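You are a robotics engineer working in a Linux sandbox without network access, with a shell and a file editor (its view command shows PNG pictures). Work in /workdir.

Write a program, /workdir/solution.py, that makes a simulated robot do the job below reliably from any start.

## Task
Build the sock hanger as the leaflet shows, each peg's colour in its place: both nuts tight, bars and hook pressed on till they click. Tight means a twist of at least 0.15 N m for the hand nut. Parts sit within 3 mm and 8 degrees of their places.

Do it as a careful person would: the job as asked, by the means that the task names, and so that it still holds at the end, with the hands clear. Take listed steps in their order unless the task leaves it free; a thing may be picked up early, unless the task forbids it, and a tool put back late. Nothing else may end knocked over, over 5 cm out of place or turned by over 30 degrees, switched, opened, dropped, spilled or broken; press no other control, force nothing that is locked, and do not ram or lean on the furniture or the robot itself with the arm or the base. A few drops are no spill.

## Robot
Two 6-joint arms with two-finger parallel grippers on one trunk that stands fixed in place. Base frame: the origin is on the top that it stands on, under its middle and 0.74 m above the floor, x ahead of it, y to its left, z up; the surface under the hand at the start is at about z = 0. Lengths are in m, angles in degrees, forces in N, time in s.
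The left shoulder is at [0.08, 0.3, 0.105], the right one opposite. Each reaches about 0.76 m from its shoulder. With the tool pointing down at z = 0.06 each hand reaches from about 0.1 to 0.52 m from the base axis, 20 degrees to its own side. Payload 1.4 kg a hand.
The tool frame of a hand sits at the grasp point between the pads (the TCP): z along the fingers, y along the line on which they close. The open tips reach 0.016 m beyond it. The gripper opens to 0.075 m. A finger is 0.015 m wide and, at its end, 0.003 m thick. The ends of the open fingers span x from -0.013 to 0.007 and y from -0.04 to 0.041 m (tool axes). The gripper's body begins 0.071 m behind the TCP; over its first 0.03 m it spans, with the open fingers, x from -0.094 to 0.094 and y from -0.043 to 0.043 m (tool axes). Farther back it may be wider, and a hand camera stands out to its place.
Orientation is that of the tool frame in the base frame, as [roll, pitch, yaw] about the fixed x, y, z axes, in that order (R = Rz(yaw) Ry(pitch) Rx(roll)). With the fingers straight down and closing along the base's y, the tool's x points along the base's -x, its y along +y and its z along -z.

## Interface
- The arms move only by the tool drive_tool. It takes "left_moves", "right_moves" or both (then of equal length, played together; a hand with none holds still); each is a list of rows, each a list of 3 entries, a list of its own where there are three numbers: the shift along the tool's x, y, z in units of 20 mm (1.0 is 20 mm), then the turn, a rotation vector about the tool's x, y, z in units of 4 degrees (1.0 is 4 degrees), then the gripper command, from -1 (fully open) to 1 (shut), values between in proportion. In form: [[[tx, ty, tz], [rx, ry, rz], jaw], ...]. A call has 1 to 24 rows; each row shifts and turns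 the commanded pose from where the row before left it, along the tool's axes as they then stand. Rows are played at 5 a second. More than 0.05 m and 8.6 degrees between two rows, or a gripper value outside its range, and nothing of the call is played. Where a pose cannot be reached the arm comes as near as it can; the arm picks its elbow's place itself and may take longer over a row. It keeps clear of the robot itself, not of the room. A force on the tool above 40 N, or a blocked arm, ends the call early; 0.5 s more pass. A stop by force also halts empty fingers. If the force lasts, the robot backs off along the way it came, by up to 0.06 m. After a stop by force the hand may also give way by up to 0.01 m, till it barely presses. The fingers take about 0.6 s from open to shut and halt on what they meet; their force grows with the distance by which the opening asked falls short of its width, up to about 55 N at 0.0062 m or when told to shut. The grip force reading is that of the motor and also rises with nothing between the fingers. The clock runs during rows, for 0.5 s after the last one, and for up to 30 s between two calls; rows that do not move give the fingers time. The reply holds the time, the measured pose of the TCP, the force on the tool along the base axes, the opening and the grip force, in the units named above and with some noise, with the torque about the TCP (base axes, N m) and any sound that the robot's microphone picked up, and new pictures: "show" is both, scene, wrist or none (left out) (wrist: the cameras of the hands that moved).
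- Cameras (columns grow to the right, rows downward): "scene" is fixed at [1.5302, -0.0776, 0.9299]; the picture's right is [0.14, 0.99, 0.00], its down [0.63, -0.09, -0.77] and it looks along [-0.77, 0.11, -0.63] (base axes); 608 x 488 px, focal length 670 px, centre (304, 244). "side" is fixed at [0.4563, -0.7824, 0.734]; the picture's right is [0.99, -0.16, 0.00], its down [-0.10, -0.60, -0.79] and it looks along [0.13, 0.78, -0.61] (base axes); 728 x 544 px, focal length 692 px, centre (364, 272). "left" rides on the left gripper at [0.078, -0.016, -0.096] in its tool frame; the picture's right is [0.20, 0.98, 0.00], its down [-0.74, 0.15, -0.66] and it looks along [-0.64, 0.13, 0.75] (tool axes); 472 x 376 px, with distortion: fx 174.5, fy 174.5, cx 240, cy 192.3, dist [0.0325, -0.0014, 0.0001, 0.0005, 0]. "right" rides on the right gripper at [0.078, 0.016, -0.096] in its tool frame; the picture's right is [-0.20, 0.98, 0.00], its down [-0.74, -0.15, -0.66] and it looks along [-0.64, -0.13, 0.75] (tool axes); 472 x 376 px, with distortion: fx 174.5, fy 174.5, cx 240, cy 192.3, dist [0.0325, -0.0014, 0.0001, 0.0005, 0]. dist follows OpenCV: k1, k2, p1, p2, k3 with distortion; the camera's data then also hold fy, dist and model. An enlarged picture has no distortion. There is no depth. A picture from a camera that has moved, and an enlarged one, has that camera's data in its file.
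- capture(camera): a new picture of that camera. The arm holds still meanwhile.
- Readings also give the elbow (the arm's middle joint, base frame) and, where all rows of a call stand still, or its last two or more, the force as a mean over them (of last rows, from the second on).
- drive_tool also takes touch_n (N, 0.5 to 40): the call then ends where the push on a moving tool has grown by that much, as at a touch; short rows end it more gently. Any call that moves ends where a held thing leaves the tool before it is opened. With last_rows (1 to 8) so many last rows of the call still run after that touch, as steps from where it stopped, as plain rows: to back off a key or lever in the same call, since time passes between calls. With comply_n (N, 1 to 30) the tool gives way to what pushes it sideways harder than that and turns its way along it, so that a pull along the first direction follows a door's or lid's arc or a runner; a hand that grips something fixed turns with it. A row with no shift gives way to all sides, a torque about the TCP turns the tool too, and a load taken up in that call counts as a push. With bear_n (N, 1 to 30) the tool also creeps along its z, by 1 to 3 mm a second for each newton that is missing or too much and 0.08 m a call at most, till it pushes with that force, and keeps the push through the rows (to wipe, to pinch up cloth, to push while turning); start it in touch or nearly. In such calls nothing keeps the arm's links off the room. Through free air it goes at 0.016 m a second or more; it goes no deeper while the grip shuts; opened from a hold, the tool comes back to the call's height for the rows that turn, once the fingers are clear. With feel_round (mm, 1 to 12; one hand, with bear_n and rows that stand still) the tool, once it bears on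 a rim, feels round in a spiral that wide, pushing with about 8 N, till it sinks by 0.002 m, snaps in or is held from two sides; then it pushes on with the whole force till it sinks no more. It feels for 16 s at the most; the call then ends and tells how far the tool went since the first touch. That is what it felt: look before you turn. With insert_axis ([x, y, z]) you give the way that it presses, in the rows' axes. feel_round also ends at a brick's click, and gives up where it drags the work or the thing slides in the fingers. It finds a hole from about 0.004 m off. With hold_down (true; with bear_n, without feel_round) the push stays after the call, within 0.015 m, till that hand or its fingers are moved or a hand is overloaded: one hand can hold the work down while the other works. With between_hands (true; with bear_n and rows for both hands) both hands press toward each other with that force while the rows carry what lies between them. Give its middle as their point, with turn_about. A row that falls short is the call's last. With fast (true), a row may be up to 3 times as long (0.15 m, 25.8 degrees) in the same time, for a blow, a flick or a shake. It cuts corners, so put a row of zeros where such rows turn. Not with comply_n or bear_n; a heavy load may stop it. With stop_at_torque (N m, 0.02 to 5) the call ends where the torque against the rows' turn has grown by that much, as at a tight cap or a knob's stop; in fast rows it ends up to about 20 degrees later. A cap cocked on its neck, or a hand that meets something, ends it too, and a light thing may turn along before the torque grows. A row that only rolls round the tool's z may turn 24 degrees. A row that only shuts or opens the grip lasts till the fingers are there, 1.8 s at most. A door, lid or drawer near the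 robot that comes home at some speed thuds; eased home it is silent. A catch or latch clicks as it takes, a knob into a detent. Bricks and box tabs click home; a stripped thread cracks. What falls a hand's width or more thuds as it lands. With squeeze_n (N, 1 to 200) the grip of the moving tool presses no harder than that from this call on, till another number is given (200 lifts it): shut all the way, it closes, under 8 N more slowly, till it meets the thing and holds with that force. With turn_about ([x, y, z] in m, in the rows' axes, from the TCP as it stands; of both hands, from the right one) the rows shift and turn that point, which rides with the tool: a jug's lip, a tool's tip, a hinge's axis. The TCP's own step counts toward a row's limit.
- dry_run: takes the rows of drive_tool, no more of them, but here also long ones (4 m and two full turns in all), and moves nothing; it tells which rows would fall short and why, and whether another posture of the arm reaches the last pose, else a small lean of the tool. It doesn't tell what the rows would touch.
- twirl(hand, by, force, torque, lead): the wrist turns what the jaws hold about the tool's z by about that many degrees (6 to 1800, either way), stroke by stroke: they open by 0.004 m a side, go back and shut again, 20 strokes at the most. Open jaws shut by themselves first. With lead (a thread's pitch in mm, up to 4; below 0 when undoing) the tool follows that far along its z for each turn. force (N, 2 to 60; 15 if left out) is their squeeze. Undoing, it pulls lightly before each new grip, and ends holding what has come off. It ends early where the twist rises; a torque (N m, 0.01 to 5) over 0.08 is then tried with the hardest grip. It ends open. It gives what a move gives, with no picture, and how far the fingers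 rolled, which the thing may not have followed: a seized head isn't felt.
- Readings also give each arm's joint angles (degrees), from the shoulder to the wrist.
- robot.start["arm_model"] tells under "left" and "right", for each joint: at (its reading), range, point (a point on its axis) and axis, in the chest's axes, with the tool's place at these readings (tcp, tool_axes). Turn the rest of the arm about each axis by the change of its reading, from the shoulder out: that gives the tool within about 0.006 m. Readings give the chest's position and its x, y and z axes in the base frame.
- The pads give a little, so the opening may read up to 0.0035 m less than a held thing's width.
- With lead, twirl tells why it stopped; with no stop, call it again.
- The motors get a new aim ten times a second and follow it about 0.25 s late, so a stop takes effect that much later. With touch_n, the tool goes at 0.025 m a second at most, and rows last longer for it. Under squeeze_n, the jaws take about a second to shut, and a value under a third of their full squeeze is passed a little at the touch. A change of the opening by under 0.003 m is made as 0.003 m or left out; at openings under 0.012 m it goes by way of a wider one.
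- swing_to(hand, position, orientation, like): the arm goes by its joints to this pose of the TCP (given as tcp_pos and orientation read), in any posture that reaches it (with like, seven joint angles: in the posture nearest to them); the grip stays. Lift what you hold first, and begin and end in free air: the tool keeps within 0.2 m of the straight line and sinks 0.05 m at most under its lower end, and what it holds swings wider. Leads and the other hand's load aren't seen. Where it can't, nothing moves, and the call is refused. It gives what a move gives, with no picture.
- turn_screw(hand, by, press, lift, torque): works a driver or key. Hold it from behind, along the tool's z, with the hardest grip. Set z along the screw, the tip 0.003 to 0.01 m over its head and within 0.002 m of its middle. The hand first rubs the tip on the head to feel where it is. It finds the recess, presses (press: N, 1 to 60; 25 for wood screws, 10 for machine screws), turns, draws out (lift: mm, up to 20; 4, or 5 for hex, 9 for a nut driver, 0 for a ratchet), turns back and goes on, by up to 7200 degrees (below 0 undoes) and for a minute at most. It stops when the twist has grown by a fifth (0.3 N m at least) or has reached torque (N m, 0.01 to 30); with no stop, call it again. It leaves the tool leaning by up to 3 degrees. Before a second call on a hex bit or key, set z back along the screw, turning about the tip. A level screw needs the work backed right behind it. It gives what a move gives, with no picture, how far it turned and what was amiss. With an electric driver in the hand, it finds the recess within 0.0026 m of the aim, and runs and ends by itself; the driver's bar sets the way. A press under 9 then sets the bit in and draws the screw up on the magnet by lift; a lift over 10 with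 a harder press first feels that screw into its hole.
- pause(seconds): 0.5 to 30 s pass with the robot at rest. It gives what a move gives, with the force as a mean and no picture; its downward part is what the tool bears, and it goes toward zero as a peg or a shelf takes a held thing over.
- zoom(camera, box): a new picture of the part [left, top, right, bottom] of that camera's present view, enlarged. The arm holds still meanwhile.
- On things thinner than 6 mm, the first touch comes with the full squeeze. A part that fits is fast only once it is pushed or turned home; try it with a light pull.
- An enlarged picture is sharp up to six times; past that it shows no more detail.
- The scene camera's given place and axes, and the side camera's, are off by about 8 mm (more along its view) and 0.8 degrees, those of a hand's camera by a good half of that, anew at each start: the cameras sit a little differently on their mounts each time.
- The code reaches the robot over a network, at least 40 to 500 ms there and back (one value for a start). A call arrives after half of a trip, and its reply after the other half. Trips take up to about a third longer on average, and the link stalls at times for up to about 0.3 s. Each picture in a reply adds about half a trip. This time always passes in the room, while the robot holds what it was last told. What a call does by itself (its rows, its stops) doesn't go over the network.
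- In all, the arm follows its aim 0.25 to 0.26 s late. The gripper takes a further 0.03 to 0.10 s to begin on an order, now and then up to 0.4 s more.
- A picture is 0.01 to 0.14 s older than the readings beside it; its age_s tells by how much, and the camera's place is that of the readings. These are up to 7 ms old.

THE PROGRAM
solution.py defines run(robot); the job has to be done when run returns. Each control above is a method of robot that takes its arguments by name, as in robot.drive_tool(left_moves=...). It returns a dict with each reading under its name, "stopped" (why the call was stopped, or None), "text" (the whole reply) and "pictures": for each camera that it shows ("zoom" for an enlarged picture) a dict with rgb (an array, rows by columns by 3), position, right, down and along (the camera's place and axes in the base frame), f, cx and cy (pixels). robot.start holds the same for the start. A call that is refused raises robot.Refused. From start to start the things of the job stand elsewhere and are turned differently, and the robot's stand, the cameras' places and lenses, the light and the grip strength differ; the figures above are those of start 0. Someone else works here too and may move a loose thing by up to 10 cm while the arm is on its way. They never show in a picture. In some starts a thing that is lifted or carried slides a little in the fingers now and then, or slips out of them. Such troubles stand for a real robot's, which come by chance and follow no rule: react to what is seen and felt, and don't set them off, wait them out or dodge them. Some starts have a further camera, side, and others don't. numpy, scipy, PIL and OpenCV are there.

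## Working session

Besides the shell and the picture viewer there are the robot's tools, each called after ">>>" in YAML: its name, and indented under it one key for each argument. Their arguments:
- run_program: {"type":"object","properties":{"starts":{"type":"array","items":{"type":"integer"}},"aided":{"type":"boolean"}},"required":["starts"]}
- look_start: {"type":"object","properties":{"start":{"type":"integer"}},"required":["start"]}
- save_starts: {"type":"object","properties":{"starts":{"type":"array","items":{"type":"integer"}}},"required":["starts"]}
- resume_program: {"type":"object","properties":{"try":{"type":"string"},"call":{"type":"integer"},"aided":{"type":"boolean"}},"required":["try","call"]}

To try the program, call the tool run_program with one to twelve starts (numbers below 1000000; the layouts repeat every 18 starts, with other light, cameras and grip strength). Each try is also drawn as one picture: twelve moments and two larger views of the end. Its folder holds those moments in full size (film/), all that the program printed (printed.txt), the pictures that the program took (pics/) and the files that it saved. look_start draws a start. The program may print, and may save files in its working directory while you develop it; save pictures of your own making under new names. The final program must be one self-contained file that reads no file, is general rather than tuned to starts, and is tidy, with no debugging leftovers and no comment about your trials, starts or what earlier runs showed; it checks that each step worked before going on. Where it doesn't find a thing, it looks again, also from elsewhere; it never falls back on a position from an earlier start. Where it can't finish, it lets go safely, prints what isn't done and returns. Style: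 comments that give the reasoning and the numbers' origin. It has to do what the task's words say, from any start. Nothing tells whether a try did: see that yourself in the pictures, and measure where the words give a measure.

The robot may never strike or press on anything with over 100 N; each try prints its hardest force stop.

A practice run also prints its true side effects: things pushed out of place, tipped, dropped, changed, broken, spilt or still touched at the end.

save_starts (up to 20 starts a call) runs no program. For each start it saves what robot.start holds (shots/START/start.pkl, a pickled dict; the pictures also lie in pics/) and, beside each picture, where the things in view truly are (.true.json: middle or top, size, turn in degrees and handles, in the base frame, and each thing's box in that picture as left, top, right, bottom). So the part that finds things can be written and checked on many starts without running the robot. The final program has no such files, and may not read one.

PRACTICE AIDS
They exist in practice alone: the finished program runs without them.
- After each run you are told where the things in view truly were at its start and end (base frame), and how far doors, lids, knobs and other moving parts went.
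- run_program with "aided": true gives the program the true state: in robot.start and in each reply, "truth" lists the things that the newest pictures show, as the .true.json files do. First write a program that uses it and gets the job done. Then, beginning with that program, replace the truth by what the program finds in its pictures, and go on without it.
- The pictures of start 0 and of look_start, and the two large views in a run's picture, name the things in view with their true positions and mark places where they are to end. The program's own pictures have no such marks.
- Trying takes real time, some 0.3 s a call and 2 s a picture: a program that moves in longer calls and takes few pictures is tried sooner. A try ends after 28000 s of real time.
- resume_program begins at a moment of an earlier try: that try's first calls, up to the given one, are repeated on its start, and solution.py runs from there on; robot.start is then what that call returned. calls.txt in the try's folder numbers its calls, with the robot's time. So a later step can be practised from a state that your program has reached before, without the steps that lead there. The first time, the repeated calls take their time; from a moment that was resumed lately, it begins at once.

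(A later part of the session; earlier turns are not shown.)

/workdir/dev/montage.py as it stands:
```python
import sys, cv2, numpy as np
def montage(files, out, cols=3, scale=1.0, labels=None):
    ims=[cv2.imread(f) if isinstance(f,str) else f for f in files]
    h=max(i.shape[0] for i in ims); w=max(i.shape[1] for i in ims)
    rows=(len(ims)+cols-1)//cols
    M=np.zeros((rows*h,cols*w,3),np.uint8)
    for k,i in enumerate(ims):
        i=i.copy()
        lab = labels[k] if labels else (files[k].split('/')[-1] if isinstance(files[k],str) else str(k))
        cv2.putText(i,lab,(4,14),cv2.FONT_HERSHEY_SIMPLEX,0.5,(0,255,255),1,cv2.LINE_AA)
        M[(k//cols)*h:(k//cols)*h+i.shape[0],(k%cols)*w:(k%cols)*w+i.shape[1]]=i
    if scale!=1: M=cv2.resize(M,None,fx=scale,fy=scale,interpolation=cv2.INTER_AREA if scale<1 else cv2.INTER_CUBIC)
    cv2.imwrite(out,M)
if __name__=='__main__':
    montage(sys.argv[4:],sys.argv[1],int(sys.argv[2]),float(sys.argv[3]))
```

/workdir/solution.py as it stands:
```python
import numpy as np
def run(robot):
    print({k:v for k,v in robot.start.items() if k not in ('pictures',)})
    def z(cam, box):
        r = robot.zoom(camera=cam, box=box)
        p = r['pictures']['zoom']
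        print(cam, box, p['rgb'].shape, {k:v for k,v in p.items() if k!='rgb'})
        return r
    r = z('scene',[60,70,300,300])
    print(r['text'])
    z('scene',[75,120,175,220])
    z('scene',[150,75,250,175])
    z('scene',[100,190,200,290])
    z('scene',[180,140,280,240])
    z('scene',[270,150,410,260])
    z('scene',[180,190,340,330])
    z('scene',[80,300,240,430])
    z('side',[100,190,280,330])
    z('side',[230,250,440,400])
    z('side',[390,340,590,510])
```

View /workdir/view/a.png

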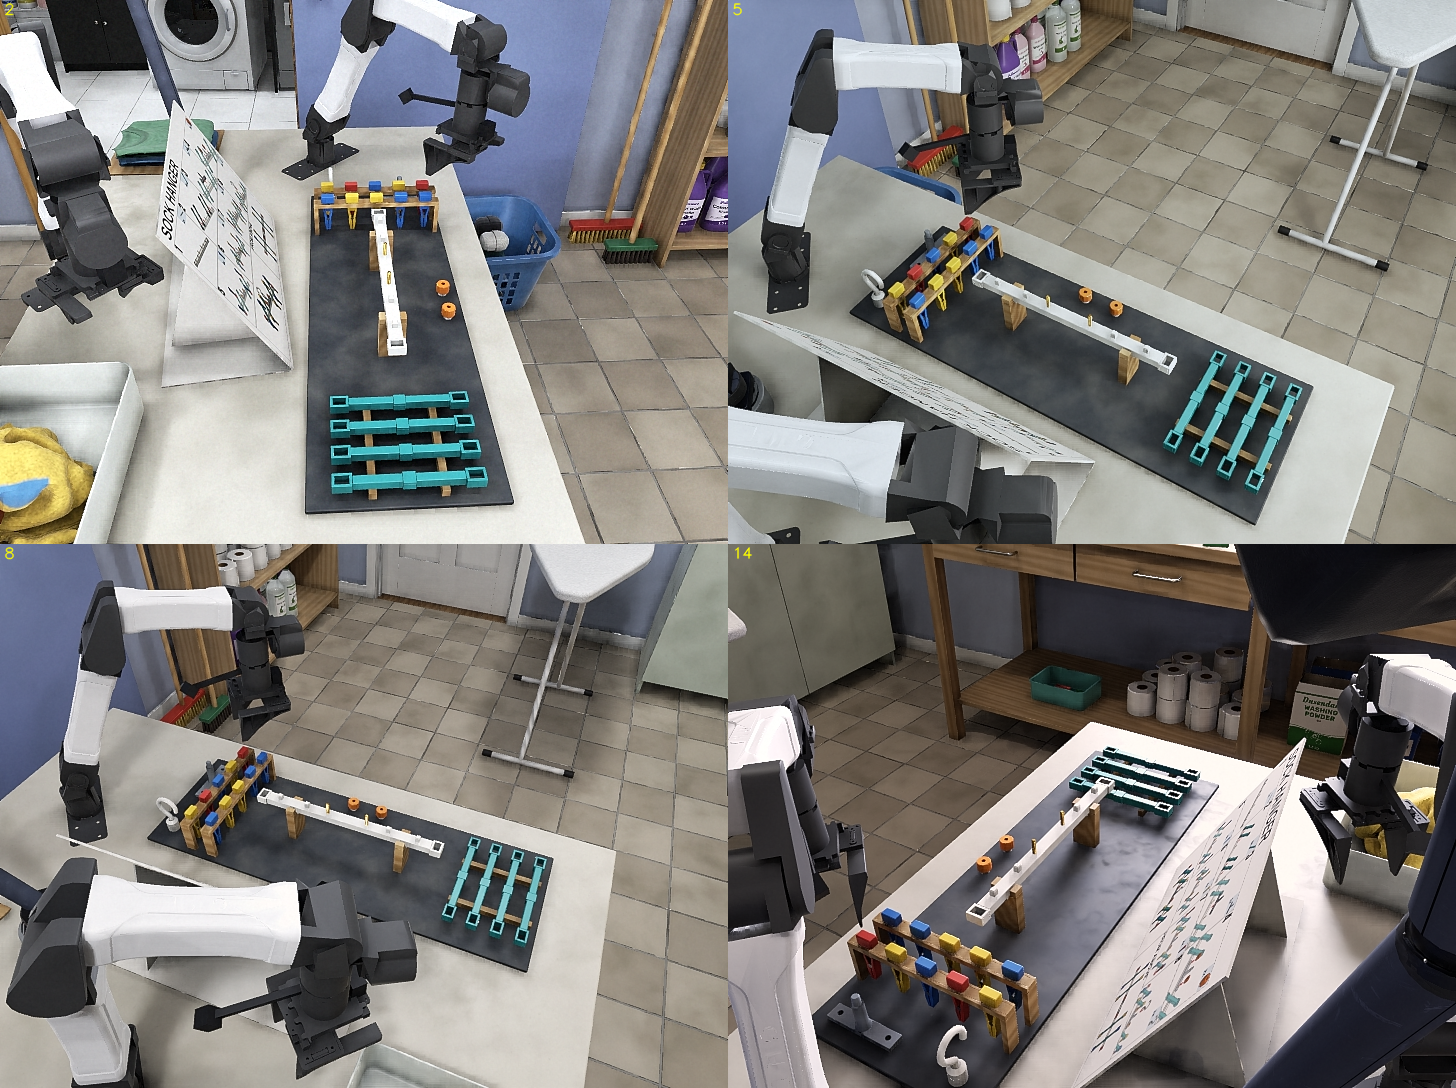

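```bash
cd /workdir; cat > dev/tri.py << 'EOF'
import json, numpy as np
def cam(f):
    j=json.load(open(f)); return j
def ray(j,u,v):
    d=np.array(j['along'])+np.array(j['right'])*(u-j['cx'])/j['f']+np.array(j['down'])*(v-j['cy'])/j['f']
    return np.array(j['position']), d/np.linalg.norm(d)
def tri(obs):
    A=np.zeros((3,3));b=np.zeros(3);R=[]
    for f,u,v in obs:
        o,d=ray(cam(f),u,v); M=np.eye(3)-np.outer(d,d); A+=M; b+=M@o; R.append((o,M))
    p=np.linalg.solve(A,b); return p,[np.linalg.norm(M@(p-o)) for o,M in R]
EOF
python3 - << 'EOF'
import sys; sys.path.insert(0,'dev')
from tri import *
np.set_printoptions(precision=4,suppress=True)
S=lambda i,c:f'shots/{i}/pics/000_{c}.json'
Z=lambda k:f'runs/001_start0/pics/{k:03d}_zoom.json'
for n,o in dict(
 TL=[(S(0,'scene'),75,154),(S(2,'side'),155,235),(S(5,'side'),366,462),(S(14,'side'),577,195)],
 TR=[(S(0,'scene'),228,76),(S(2,'side'),176,101),(S(5,'side'),5,313),(S(14,'side'),501,431)],
 BL=[(S(0,'scene'),147,288),(S(2,'side'),293,370),(S(9,'scene'),221,290)],
 BR=[(S(0,'scene'),280,193),(S(2,'side'),283,228),(S(9,'scene'),316,185)],
 stud1=[(Z(7),355,142),(Z(10),241,118)],stud2=[(Z(7),267,209),(Z(10),383,184)],
 t1=[(Z(7),457,83),(Z(10),76,66)],t2=[(Z(7),401,126),(Z(10),167,111)],t3=[(Z(7),218,269),(Z(10),467,252)],t4=[(Z(7),148,322),(Z(10),580,306)],
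 e1=[(Z(7),492,68),(Z(10),20,54)],e2=[(Z(7),104,374),(Z(10),656,356)],
 nut=[(Z(7),421,387),(Z(10),506,204)],nut2=[(Z(7),485,329),(Z(10),401,156)],
 hooktop=[(Z(6),257,61),(Z(9),98,240)],
 ).items():
    p,e=tri(o); print(n,p,np.array(e))
EOF
```

```text
TL [ 0.4423 -0.3405  0.271 ] [0.0144 0.0192 0.0294 0.0323]
TR [ 0.0861 -0.0552  0.2609] [0.0083 0.0093 0.0198 0.018 ]
BL [ 0.5497 -0.2462  0.0662] [0.0177 0.0065 0.0148]
BR [0.2276 0.0612 0.0195] [0.0157 0.024  0.0377]
stud1 [0.4926 0.0097 0.1133] [0.0024 0.0024]
stud2 [ 0.5453 -0.0439  0.1141] [0.0027 0.0027]
t1 [0.4251 0.0773 0.0983] [0.0026 0.0026]
t2 [0.4624 0.0392 0.0983] [0.0022 0.0022]
t3 [ 0.5747 -0.0733  0.0993] [0.0025 0.0025]
t4 [ 0.6127 -0.1122  0.1   ] [0.0023 0.0023]
e1 [0.4003 0.1023 0.0891] [0.0029 0.0029]
e2 [ 0.6385 -0.1359  0.0909] [0.0032 0.0032]
nut [0.6101 0.0319 0.0314] [0.0028 0.0028]
nut2 [0.5682 0.0737 0.0312] [0.0029 0.0029]
hooktop [0.2201 0.1652 0.0857] [0.0024 0.0024]
```

```bash
cd /workdir; cat > dev/kin0.py << 'EOF'
import numpy as np, math, pickle
from scipy.spatial.transform import Rotation as Rot
np.set_printoptions(precision=4,suppress=True,linewidth=170)
def pose(R=None,p=None):
    T=np.eye(4)
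    if R is not None: T[:3,:3]=R
    if p is not None: T[:3,3]=p
    return T
def inv(T):
    return pose(T[:3,:3].T,-T[:3,:3].T@T[:3,3])
def rotv(v): return Rot.from_rotvec(v).as_matrix()
def logr(R): return Rot.from_matrix(R).as_rotvec()
def rx(d): return rotv([math.radians(d),0,0])
def ry(d): return rotv([0,math.radians(d),0])
def rz(d): return rotv([0,0,math.radians(d)])
def rpy(o): return Rot.from_euler('xyz',o,degrees=True).as_matrix()
def to_rpy(R): return Rot.from_matrix(R).as_euler('xyz',degrees=True)
def tilted(heading,tilt,roll=0):
    return rz(heading)@ry(-tilt)@np.diag([-1.,1,-1])@rz(roll)
class Kin:
    def __init__(s,start,hand):
        m=start['arm_model'][hand]; idx=[0,1,3,4,5,6]
        c=np.array(start['chest position'])
        s.at=np.radians(np.array(m['at'])[idx]); s.rng=np.radians(np.array(m['range'])[idx])
        s.pt=np.array(m['point'])[idx]+c; ax=np.array(m['axis'])[idx]; s.ax=ax/np.linalg.norm(ax,axis=1)[:,None]
        s.T0=pose(Rot.from_matrix(np.array(m['tool_axes']).T).as_matrix(),np.array(m['tcp'])+c)
    def chain(s,q):
        T=np.eye(4); P=[];A=[]
        for i in range(6):
            P.append(T[:3,:3]@s.pt[i]+T[:3,3]); A.append(T[:3,:3]@s.ax[i])
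            R=rotv(s.ax[i]*(q[i]-s.at[i])); T=T@pose(R,s.pt[i]-R@s.pt[i])
        return T@s.T0,np.array(P),np.array(A)
    def fk(s,q): return s.chain(q)[0]
    def ik(s,T,q0=None):
        q=(s.at if q0 is None else q0).copy()
        for it in range(100):
            F,P,A=s.chain(q)
            e=np.r_[T[:3,3]-F[:3,3],0.2*logr(T[:3,:3]@F[:3,:3].T)]
            if np.linalg.norm(e)<1e-5: break
            J=np.r_[np.cross(A,F[:3,3]-P).T,0.2*A.T]
            d=np.linalg.solve(J.T@J+1e-5*np.eye(6),J.T@e); d*=min(1,0.3/np.abs(d).max())
            q=np.clip(q+d,s.rng[:,0],s.rng[:,1])
        return q,np.linalg.norm(e)
EOF
python3 - << 'EOF'
import sys; sys.path.insert(0,'dev')
from kin0 import *
from tri import *
st=pickle.load(open('shots/0/start.pkl','rb'))
K={h:Kin(st,h) for h in ('left','right')}
for h in K:
    T,P,A=K[h].chain(np.radians([0,0,103.75,76.25,90,0])); print(h); print(T,P,A,sep='\n')
def show(h,p,heading=None,roll=0):
    b=K[h].pt[0]; hd=math.degrees(math.atan2(p[1]-b[1],p[0]-b[0])) if heading is None else heading
    for t in range(0,95,5):
        q,e=K[h].ik(pose(tilted(hd,t,roll),p))
        if e<1e-4:
            print(h,p,'hd',round(hd),'min tilt',t,np.degrees(q).round(0),'elbow',K[h].chain(q)[1][2]); return
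    print(h,p,'unreachable')
for p in [(.674,-.165,.03),(.761,-.252,.03),(.4905,.0195,.115),(.5435,-.0335,.115),(.636,-.126,.105),(.611,-.101,.1),(.67,-.04,.115),(.55,-.16,.115),(.608,.042,.025),(.517,-.007,.16)]:
    for h in K: show(h,p)
S=lambda i,c:f'shots/{i}/pics/000_{c}.json'
for n,o in dict(TL2=[(S(2,'scene'),94,161),(S(2,'side'),155,235)],TR2=[(S(2,'scene'),230,84),(S(2,'side'),176,101)],BL2=[(S(2,'scene'),165,291),(S(2,'side'),293,370)],
  TL5=[(S(5,'scene'),41,170),(S(5,'side'),366,462)],TR5=[(S(5,'scene'),175,32),(S(5,'side'),5,313)],
  TL14=[(S(14,'scene'),77,159),(S(14,'side'),577,195)],TR14=[(S(14,'scene'),204,61),(S(14,'side'),501,431)],).items():
    p,e=tri(o); print(n,p,np.array(e))
EOF
```

```text
left
[[-1.      0.0001 -0.      0.2882]
 [ 0.0001  1.      0.0001  0.3002]
 [ 0.      0.0001 -1.      0.129 ]
 [ 0.      0.      0.      1.    ]]
[[0.0599 0.3002 0.0643]
 [0.0799 0.3002 0.1052]
 [0.0799 0.3002 0.3692]
 [0.3321 0.3002 0.3692]
 [0.3716 0.3002 0.2953]
 [0.3321 0.3002 0.26  ]]
[[ 0.  0. -1.]
 [ 0.  1.  0.]
 [ 0.  1.  0.]
 [ 0.  1. -0.]
 [ 1. -0.  0.]
 [-0. -0.  1.]]
right
[[-1.     -0.     -0.0001  0.2881]
 [-0.      1.     -0.0001 -0.2997]
 [ 0.0001 -0.0001 -1.      0.129 ]
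 [ 0.      0.      0.      1.    ]]
[[ 0.0599 -0.2998  0.0643]
 [ 0.0799 -0.2997  0.1052]
 [ 0.0799 -0.2998  0.3692]
 [ 0.3322 -0.2998  0.3693]
 [ 0.3717 -0.2998  0.2953]
 [ 0.3321 -0.2997  0.26  ]]
[[ 0.      0.      1.    ]
 [-0.0001  1.      0.    ]
 [-0.0001  1.      0.    ]
 [-0.0001  1.      0.    ]
 [-1.     -0.0001  0.0001]
 [-0.0001 -0.0001 -1.    ]]
left (0.674, -0.165, 0.03) hd -37 min tilt 85 [ 37.  87.  22. -14.  90.   0.] elbow [0.2861 0.1289 0.1177]
right (0.674, -0.165, 0.03) hd 12 min tilt 40 [12. 64. 36. 41. 90. -0.] elbow [ 0.3104 -0.2448  0.2225]
left (0.761, -0.252, 0.03) unreachable
right (0.761, -0.252, 0.03) hd 4 min tilt 60 [ 4. 68. 39. 13. 90. -0.] elbow [ 0.3241 -0.2818  0.2039]
left (0.4905, 0.0195, 0.115) hd -33 min tilt 25 [33. 45. 45. 65. 90.  0.] elbow [0.2336 0.187  0.2912]
right (0.4905, 0.0195, 0.115) hd 37 min tilt 30 [37. 45. 46. 59. 90. -0.] elbow [ 0.2267 -0.1761  0.2909]
left (0.5435, -0.0335, 0.115) hd -35 min tilt 40 [35. 49. 44. 47. 90.  0.] elbow [0.2405 0.1756 0.2783]
right (0.5435, -0.0335, 0.115) hd 29 min tilt 30 [29. 53. 32. 65. 90. -0.] elbow [ 0.2626 -0.1882  0.2633]
left (0.636, -0.126, 0.105) hd -36 min tilt 70 [36. 62. 41.  6. 90.  0.] elbow [0.2638 0.1493 0.2281]
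right (0.636, -0.126, 0.105) hd 17 min tilt 40 [17. 55. 35. 50. 90. -0.] elbow [ 0.286  -0.2316  0.2568]
left (0.611, -0.101, 0.1) hd -36 min tilt 60 [36. 58. 43. 19. 90.  0.] elbow [0.2569 0.1568 0.2455]
right (0.611, -0.101, 0.1) hd 20 min tilt 35 [20. 58. 28. 59. 90. -0.] elbow [ 0.2893 -0.2171  0.2452]
left (0.67, -0.04, 0.115) hd -29 min tilt 65 [29. 60. 40. 15. 90.  0.] elbow [0.2763 0.1795 0.2387]
right (0.67, -0.04, 0.115) hd 23 min tilt 55 [23. 58. 37. 31. 90. -0.] elbow [ 0.2833 -0.2047  0.2468]
left (0.55, -0.16, 0.115) hd -43 min tilt 55 [43. 65. 23. 37. 90.  0.] elbow [0.2483 0.1233 0.2185]
right (0.55, -0.16, 0.115) hd 16 min tilt 20 [16. 56. 24. 80. 90. -0.] elbow [ 0.2888 -0.2346  0.2541]
left (0.608, 0.042, 0.025) hd -25 min tilt 35 [25. 62. 38. 45. 90.  0.] elbow [0.2882 0.1927 0.2305]
right (0.608, 0.042, 0.025) hd 32 min tilt 45 [32. 63. 41. 31. 90. -0.] elbow [ 0.2762 -0.165   0.2257]
left (0.517, -0.007, 0.16) hd -34 min tilt 35 [34. 49. 31. 65. 90.  0.] elbow [0.2414 0.1783 0.2791]
right (0.517, -0.007, 0.16) hd 33 min tilt 35 [33. 44. 39. 62. 90. -0.] elbow [ 0.2323 -0.1894  0.2938]
TL2 [ 0.427  -0.3291  0.2755] [0.0052 0.0052]
TR2 [ 0.0817 -0.059   0.2671] [0.001 0.001]
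BL2 [ 0.5261 -0.2226  0.0305] [0.0069 0.0069]
TL5 [ 0.4535 -0.3292  0.2939] [0.0315 0.0315]
TR5 [ 0.0948 -0.0317  0.2646] [0.0079 0.0079]
TL14 [ 0.4055 -0.3158  0.2554] [0.0044 0.0044]
TR14 [ 0.0706 -0.0573  0.2592] [0.0073 0.0073]
```

```bash
cd /workdir; cat > dev/explib.py << 'EOF'
import time
LOG=[]
class Spy:
    def __init__(s,robot): s.r=robot; s.start=robot.start; s.Refused=robot.Refused; s.last=robot.start; s.n=0
    def __getattr__(s,name):
        f=getattr(s.r,name)
        def g(**kw):
            r=f(**kw); s.n+=1
            rec={k:v for k,v in r.items() if k!='pictures'}
            rec['pictures']={c:{k:v for k,v in p.items() if k!='rgb'} for c,p in (r.get('pictures') or {}).items()}
            LOG.append((s.n,name,kw,rec))
            if 'left_tcp_pos' in r: s.last=r
            return r
        return g
    def save(s):
        pickle.dump(({k:v for k,v in s.start.items() if k!='pictures'},LOG),open('log.pkl','wb'))
class XArm:
    def __init__(s,rb,hand):
        s.rb=rb; s.h=hand; s.K=Kin(rb.start,hand); s.cmd=s.read(); s.jaw=-1
    def read(s): return pose(rpy(s.rb.last[s.h+'_orientation']),s.rb.last[s.h+'_tcp_pos'])
    def rows(s,T,step=0.03,turn=6,n=None):
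        A=s.cmd; w=logr(A[:3,:3].T@T[:3,:3]); d=T[:3,3]-A[:3,3]
        n=n or max(1,math.ceil(np.linalg.norm(d)/step),math.ceil(np.degrees(np.linalg.norm(w))/turn))
        out=[]; R=A[:3,:3]
        for i in range(n):
            out.append([list(map(float,R.T@d/n/0.02)),list(map(float,np.degrees(w)/n/4)),float(s.jaw)]); R=R@rotv(w/n)
        return out
    def go(s,T,step=0.03,turn=6,n=None,hold=0,quiet=False,**kw):
        rows=s.rows(T,step,turn,n)+[[[0,0,0],[0,0,0],float(s.jaw)]]*hold
        for i in range(0,len(rows),24):
            r=s.rb.drive_tool(**{s.h+'_moves':rows[i:i+24]},**kw)
            if r['stopped']: break
        s.cmd=T.copy()
        if not quiet: s.report(r)
        return r
    def report(s,r):
        M=s.read(); T=s.cmd
        print(s.rb.n,s.h,'t',r['time'],'pos',M[:3,3],'err mm',((M[:3,3]-T[:3,3])*1000).round(1),'deg',np.degrees(logr(M[:3,:3]@T[:3,:3].T)).round(1),'F',r[s.h+'_wrist_force'],'w',r[s.h+'_grip_width'],r['stopped'] or '')
    def swing(s,T):
        r=s.rb.swing_to(hand=s.h,position=list(map(float,T[:3,3])),orientation=list(map(float,to_rpy(T[:3,:3])))); s.cmd=T.copy(); s.report(r); return r
def zoom_at(rb,cam,pic,P,half):
    d=np.array(P)-pic['position']; z=d@pic['along']
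    u=pic['cx']+pic['f']*(d@pic['right'])/z; v=pic['cy']+pic['f']*(d@pic['down'])/z
    h=max(half/z*pic['f'],pic['rgb'].shape[0]/12); w=h*pic['rgb'].shape[1]/pic['rgb'].shape[0]
    H,W=pic['rgb'].shape[:2]
    u=min(max(u,w),W-w); v=min(max(v,h),H-h)
    return rb.zoom(camera=cam,box=[int(max(0,u-w)),int(max(0,v-h)),int(min(W,u+w)),int(min(H,v+h))])
EOF
cat > dev/e2.py << 'EOF'
def run(robot):
    rb=Spy(robot); L=XArm(rb,'left'); R=XArm(rb,'right')
    try:
        r=L.go(pose(tilted(-10,0),[0.39,0.29,0.2])); print(r['text'])
        r=L.go(L.cmd,hold=3)
        r=L.go(pose(tilted(-35,25),[0.30,0.17,0.17]),show='wrist')
        r=L.go(pose(tilted(-35,35),[0.46,0.04,0.17]),show='wrist')
        for P,h in (((.398,.112,.085),.03),((.46,.05,.09),.04),((.517,-.007,.09),.05),((.6,-.09,.09),.04),((.59,.06,.02),.04)):
            zoom_at(rb,'left',r['pictures']['left'],P,h)
        r=L.go(pose(tilted(-35,60),[0.57,-0.06,0.16]),show='both')
        for P,h in (((.517,-.007,.09),.05),((.6,-.09,.09),.04),((.72,-.21,.03),.08)):
            zoom_at(rb,'left',r['pictures']['left'],P,h)
        r=L.go(pose(tilted(-20,20),[0.35,0.25,0.2]))
        # right: up behind the leaflet, then touch it
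        R.jaw=1
        r=R.go(pose(tilted(-10,10),[0.25,-0.40,0.2]))
        r=R.go(pose(tilted(0,80),[0.27,-0.36,0.30]))
        r=R.go(pose(tilted(10,90),[0.28,-0.30,0.23]),show='both')
        r=R.go(pose(tilted(10,90),[0.42,-0.28,0.23]),step=0.006,touch_n=6,show='both'); print(r['text'])
        r=R.go(R.cmd,hold=2)
        zoom_at(rb,'scene',rb.start['pictures']['scene'],(.35,-.2,.15),.25)
    finally:
        rb.save()
EOF
cat dev/kin0.py dev/explib.py dev/e2.py > solution.py
```

```text
(no output)
```

>>> run_program:
  starts: [2]

```text
start 2: the program ran to its end; ended at 28 s after 20 calls; force stops 0; side effects: peg airer leaflet is still touched; picture: runs/004_start2/film.png
truly, at the start (base frame, m): hanging peg middle [0.387, 0.187, 0.055], turned 135.0 degrees; hanging peg middle [0.29, 0.089, 0.055], turned 135.0 degrees; hanging peg middle [0.324, 0.185, 0.055], turned 135.0 degrees; hanging peg middle [0.42, 0.219, 0.055], turned 135.0 degrees; hanging peg middle [0.322, 0.122, 0.055], turned 135.0 degrees; hanging peg middle [0.356, 0.218, 0.055], turned 135.0 degrees; hanging peg middle [0.259, 0.12, 0.055], turned 135.0 degrees; hanging peg middle [0.355, 0.154, 0.055], turned 135.0 degrees; hanging peg middle [0.389, 0.25, 0.055], turned 135.0 degrees; hanging peg middle [0.291, 0.153, 0.055], turned 135.0 degrees; hanger post middle [0.318, 0.269, 0.038], turned -135.0 degrees; cross bar middle [0.761, -0.252, 0.027], turned 135.0 degrees; cross bar middle [0.732, -0.223, 0.027], turned 135.0 degrees; cross bar middle [0.703, -0.194, 0.027], turned 135.0 degrees; cross bar middle [0.674, -0.165, 0.027], turned 135.0 degrees; hand nut middle [0.608, 0.042, 0.019], turned 135.0 degrees
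truly, at the end (base frame, m): hanging peg middle [0.387, 0.187, 0.055], turned 135.0 degrees; hanging peg middle [0.29, 0.089, 0.055], turned 135.0 degrees; hanging peg middle [0.324, 0.185, 0.055], turned 135.0 degrees; hanging peg middle [0.42, 0.219, 0.055], turned 135.0 degrees; hanging peg middle [0.322, 0.122, 0.055], turned 135.0 degrees; hanging peg middle [0.356, 0.218, 0.055], turned 135.0 degrees; hanging peg middle [0.259, 0.12, 0.055], turned 135.0 degrees; hanging peg middle [0.355, 0.154, 0.055], turned 135.0 degrees; hanging peg middle [0.389, 0.251, 0.055], turned 135.0 degrees; hanging peg middle [0.291, 0.153, 0.055], turned 135.0 degrees; hanger post middle [0.318, 0.269, 0.038], turned -135.0 degrees; cross bar middle [0.761, -0.252, 0.027], turned 135.0 degrees; cross bar middle [0.732, -0.223, 0.027], turned 135.0 degrees; cross bar middle [0.703, -0.194, 0.027], turned 135.0 degrees; cross bar middle [0.674, -0.165, 0.027], turned 135.0 degrees; hand nut middle [0.608, 0.042, 0.019], turned 135.0 degrees
int 4 at its end (1 is at the shoulder); short by 0.02 m and 2.0 degrees)
right_tcp_pos: [0.2939, -0.3747, 0.1254]
right_orientation: [179.4, -0.5, 179.6]
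right_wrist_force: [0.2, 0.5, 0.6]
right_wrist_torque: [0.02, 0.01, -0.01]
right_grip_width: 0.075
right_grasp_force: 0.1
right_joint angles: [-15.4, 4.1, 0.0, 100.4, 76.2, 89.5, -14.9]
right_elbow: [0.0969, -0.31, 0.368]
left joints allow a turn about the tool's z of: [120.0, -120.0]
chest position: [-0.0, -0.0, 0.1051]
chest axes: [[1.0, 0.0, 0.0], [0.0, 1.0, 0.0], [0.0, 0.0, 1.0]]
2 left t 2.5 pos [0.3964 0.2924 0.1514] err mm [  6.4   2.4 -48.6] deg [-0.5 -0.1  6.1] F [-1.3, 1.7, -1.7] w 0.075 
3 left t 4.3 pos [0.316  0.1657 0.1249] err mm [ 16.   -4.3 -45.1] deg [-0.1  0.8  5.6] F [3.8, -1.5, 1.3] w 0.075 
4 left t 6.5 pos [0.4881 0.0524 0.1295] err mm [ 28.1  12.4 -40.5] deg [-0.8 -0.1  5.3] F [-6.6, 4.0, -2.6] w 0.075 
10 left t 9.3 pos [ 0.6032 -0.0351  0.1217] err mm [ 33.2  24.9 -38.3] deg [0.4 0.8 5.2] F [-8.9, 5.0, -1.9] w 0.075 
14 left t 13.4 pos [0.3625 0.2483 0.1545] err mm [ 12.5  -1.7 -45.5] deg [-0.2 -0.4  5.7] F [4.1, -2.2, 2.1] w 0.075 
15 right t 14.9 pos [ 0.2493 -0.4015  0.1969] err mm [-0.7 -1.5 -3.1] deg [-0.1  0.8 -0.2] F [2.1, 1.0, -0.6] w 0.0 
16 right t 17.9 pos [ 0.2696 -0.3597  0.2999] err mm [-0.4  0.3 -0.1] deg [-0.4  0.5  0.1] F [1.8, 0.2, 3.3] w 0.0 
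17 right t 19.4 pos [ 0.2795 -0.2988  0.2315] err mm [-0.5  1.2  1.5] deg [-0.   0.4  0.2] F [0.9, -1.7, 3.1] w 0.0 
18 right t 26.0 pos [ 0.4169 -0.2817  0.2182] err mm [ -3.1  -1.7 -11.8] deg [ 0.3  1.9 -0.3] F [-3.4, -1.8, -2.0] w 0.0 
time: 26.0
left_tcp_pos: [0.362, 0.2488, 0.1541]
left_orientation: [-179.9, 20.3, 165.8]
left_wrist_force: [2.7, -1.2, 0.5]
left_wrist_torque: [0.02, -0.05, 0.01]
left_grip_width: 0.075
left_grasp_force: 0.0
left_joint angles: [9.3, -1.5, 0.0, 99.3, 61.9, 88.2, -4.6]
left_elbow: [0.0728, 0.2982, 0.3689]
right_tcp_pos: [0.4169, -0.2817, 0.2182]
right_orientation: [162.1, 88.1, 171.8]
right_wrist_force: [-3.4, -1.8, -2.0]
right_wrist_torque: [0.07, 0.04, 0.02]
right_grip_width: 0.0
right_grasp_force: 38.3
right_joint angles: [-3.0, -33.4, 0.0, 149.9, -24.6, 77.2, 0.2]
right_elbow: [-0.0649, -0.2931, 0.325]
right joints allow a turn about the tool's z of: [110.0, -110.0]
chest position: [-0.0, -0.0, 0.1051]
chest axes: [[1.0, 0.0, 0.0], [0.0, 1.0, 0.0], [0.0, 0.0, 1.0]]
19 right t 27.4 pos [ 0.4169 -0.2817  0.2182] err mm [ -3.1  -1.7 -11.8] deg [ 0.3  1.9 -0.3] F [-2.2, -1.2, -1.5] w 0.0
```

View /workdir/runs/004_start2/film.png

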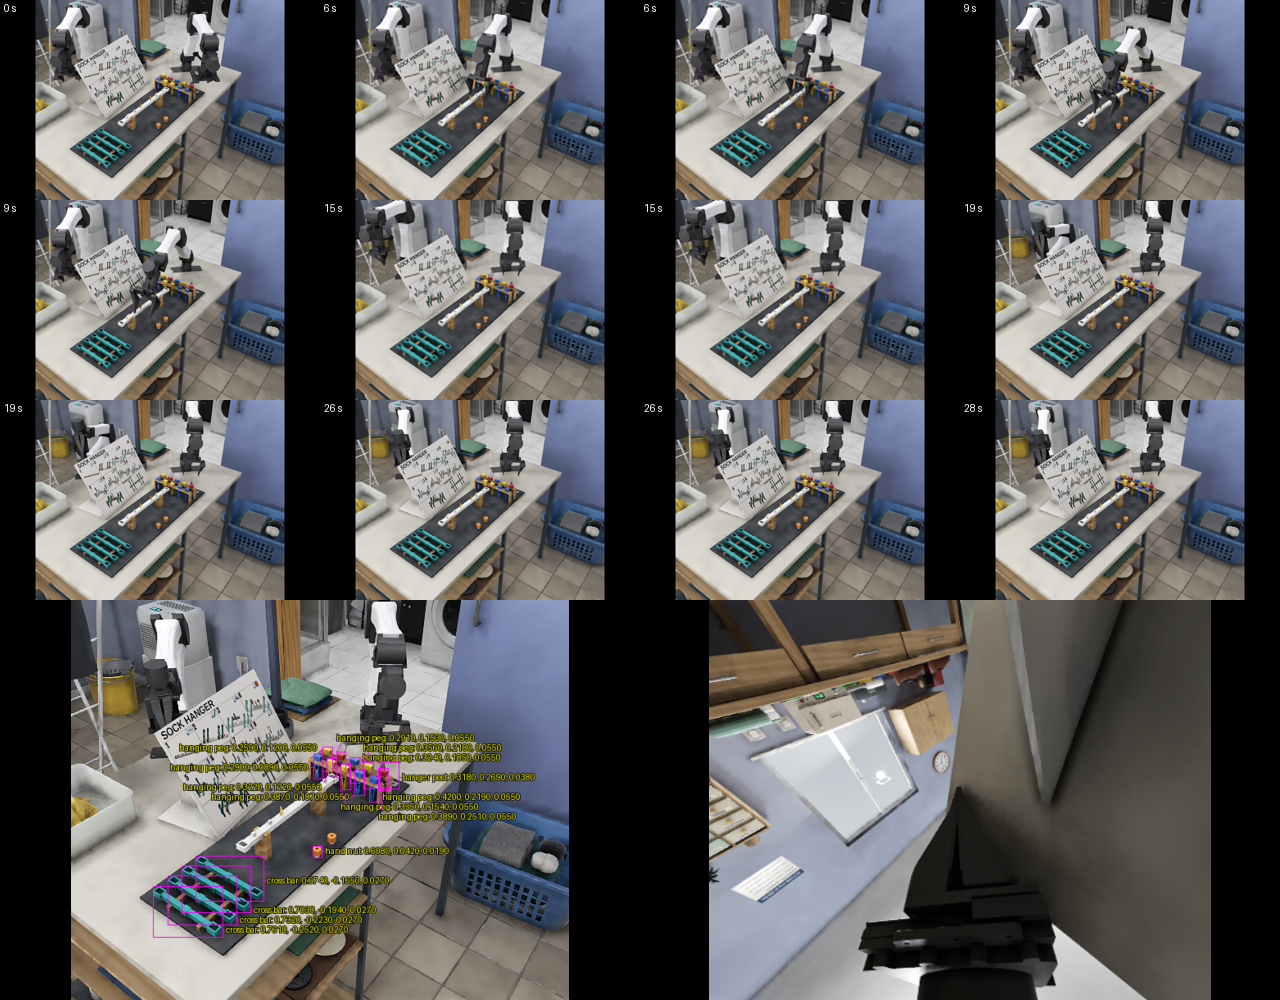

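```bash
cd /workdir; head -c 1500 runs/004_start2/printed.txt; ls runs/004_start2 runs/004_start2/pics | grep -v json | tr '\n' ' '
```

```text
1 left t 1.0 pos [0.3961 0.2924 0.1514] err mm [  6.1   2.4 -48.6] deg [-0.5 -0.   6.1] F [-2.3, 0.5, -2.3] w 0.075 
time: 1.0
left_tcp_pos: [0.3961, 0.2924, 0.1514]
left_orientation: [-179.5, 0.1, 176.1]
left_wrist_force: [-2.3, 0.5, -2.3]
left_wrist_torque: [-0.01, -0.08, 0.02]
left_grip_width: 0.075
left_grasp_force: 0.2
left_joint angles: [1.4, 25.1, 0.0, 67.8, 87.0, 89.5, -2.5]
left_elbow: [0.192, 0.2969, 0.344]
left hand out of reach, approached as far as the arm can: row 2 (row 2: joint 4 at its end (1 is at the shoulder); short by 0.02 m and 2.0 degrees)
right_tcp_pos: [0.2939, -0.3747, 0.1254]
right_orientation: [179.4, -0.5, 179.6]
right_wrist_force: [0.2, 0.5, 0.6]
right_wrist_torque: [0.02, 0.01, -0.01]
right_grip_width: 0.075
right_grasp_force: 0.1
right_joint angles: [-15.4, 4.1, 0.0, 100.4, 76.2, 89.5, -14.9]
right_elbow: [0.0969, -0.31, 0.368]
left joints allow a turn about the tool's z of: [120.0, -120.0]
chest position: [-0.0, -0.0, 0.1051]
chest axes: [[1.0, 0.0, 0.0], [0.0, 1.0, 0.0], [0.0, 0.0, 1.0]]
2 left t 2.5 pos [0.3964 0.2924 0.1514] err mm [  6.4   2.4 -48.6] deg [-0.5 -0.1  6.1] F [-1.3, 1.7, -1.7] w 0.075 
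3 left t 4.3 pos [0.316  0.1657 0.1249] err mm [ 16.   -4.3 -45.1] deg [-0.1  0.8  5.6] F [3.8, -1.5, 1.3] w 0.075 
4 left t 6.5 pos [0.4881 0.0524 0.1295] err mm [ 28.1  12.4 -40.5] deg [-0.8 -0.1  5.3] F [-6.6, 4.0, -2.6] w 0.075 
10 left t 9.3 pos [ 0.6032 -0.0351  0.1217] err mm [ 33.2  24.9 -38.3] deg [0.4 0.8 5.2] F [-8.9, 5.0, -1.9] w 0.runs/004_start2: calls.txt film film.png log.pkl pics printed.txt solution.py  runs/004_start2/pics: 000_left.png 000_right.png 000_scene.png 000_side.png 003_left.png 004_left.png 006_zoom.png 007_zoom.png 008_zoom.png 009_zoom.png 010_zoom.png 011_left.png 011_scene.png 012_zoom.png 013_zoom.png 014_zoom.png 019_right.png 019_scene.png 020_right.png 020_scene.png 022_zoom.png 
```

```bash
cd /workdir; P=runs/004_start2/pics; python3 dev/montage.py view/a.png 2 1 $P/019_scene.png $P/020_scene.png $P/019_right.png $P/020_right.png; python3 dev/montage.py view/b.png 3 1 $P/003_left.png $P/004_left.png $P/006_zoom.png $P/007_zoom.png $P/008_zoom.png $P/009_zoom.png $P/010_zoom.png $P/011_left.png $P/012_zoom.png $P/013_zoom.png $P/014_zoom.png
```

```text
(no output)
```

View /workdir/view/a.png

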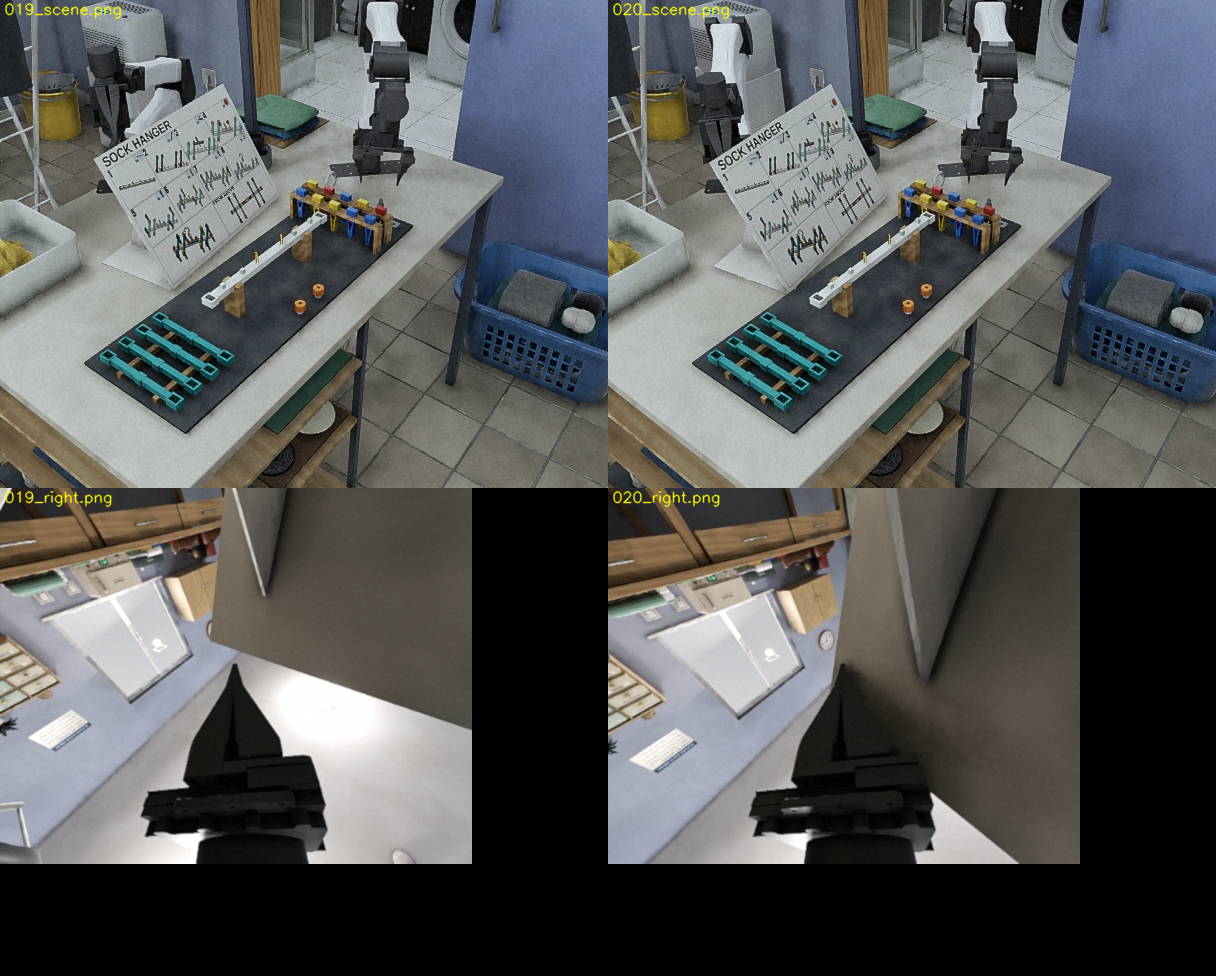

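View /workdir/view/b.png

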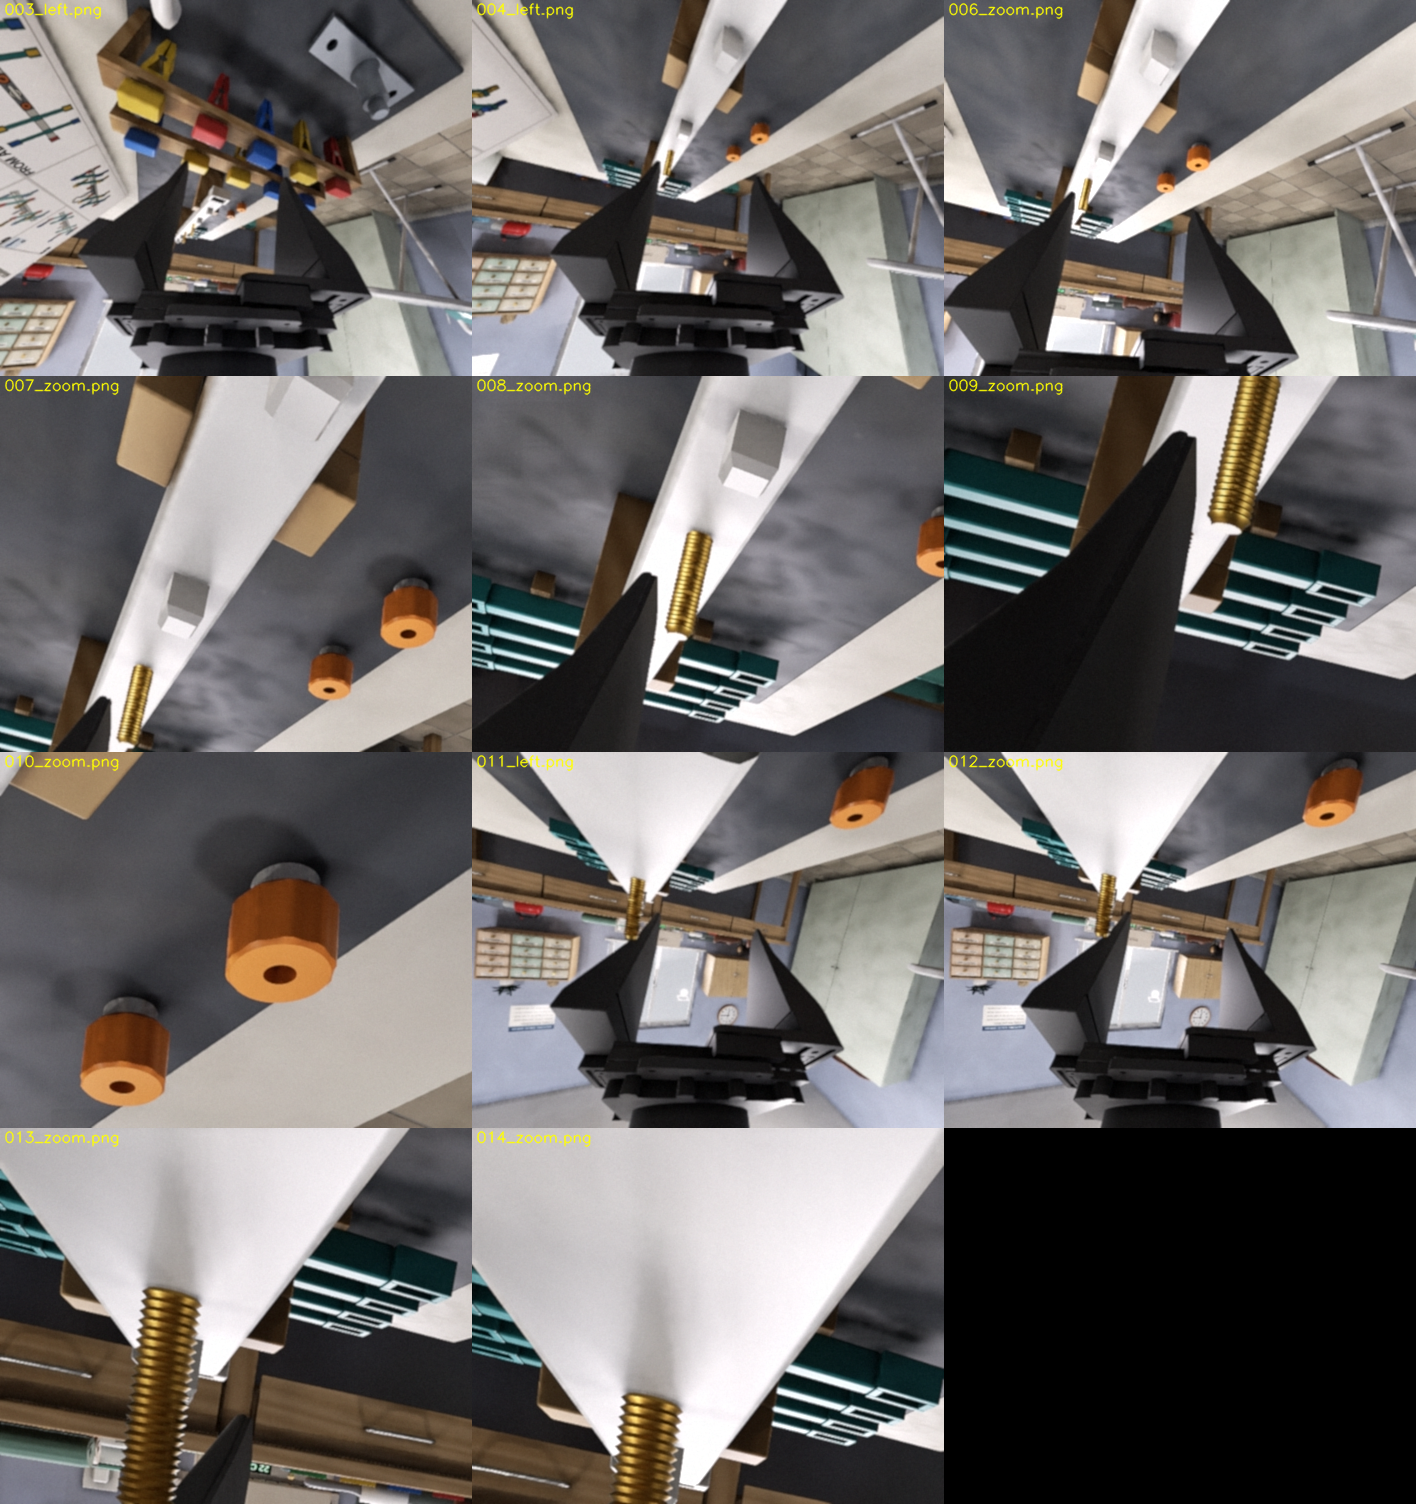

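```bash
cd /workdir; cat runs/004_start2/pics/011_left.json; python3 - << 'EOF'
import cv2,sys
sys.path.insert(0,'dev')
from montage import montage
a=cv2.imread('runs/004_start2/pics/011_scene.png')[100:350,160:420]
b=cv2.imread('runs/001_start0/pics/000_side.png')[0:250,100:360]
montage([cv2.resize(x,None,fx=3,fy=3,interpolation=cv2.INTER_CUBIC) for x in (a,b)],'view/a.png',2)
EOF
```

```text
{"position": [0.4874, 0.0109, 0.1042], "right": [0.3949, 0.9021, -0.174], "down": [-0.0853, 0.2245, 0.9707], "along": [0.9147, -0.3685, 0.1656], "f": 174.5, "cx": 240.0, "cy": 192.3, "fy": 174.5, "dist": [0.0325, -0.0014, 0.0001, 0.0005, 0], "model": "radial", "age_s": 0.098}
```

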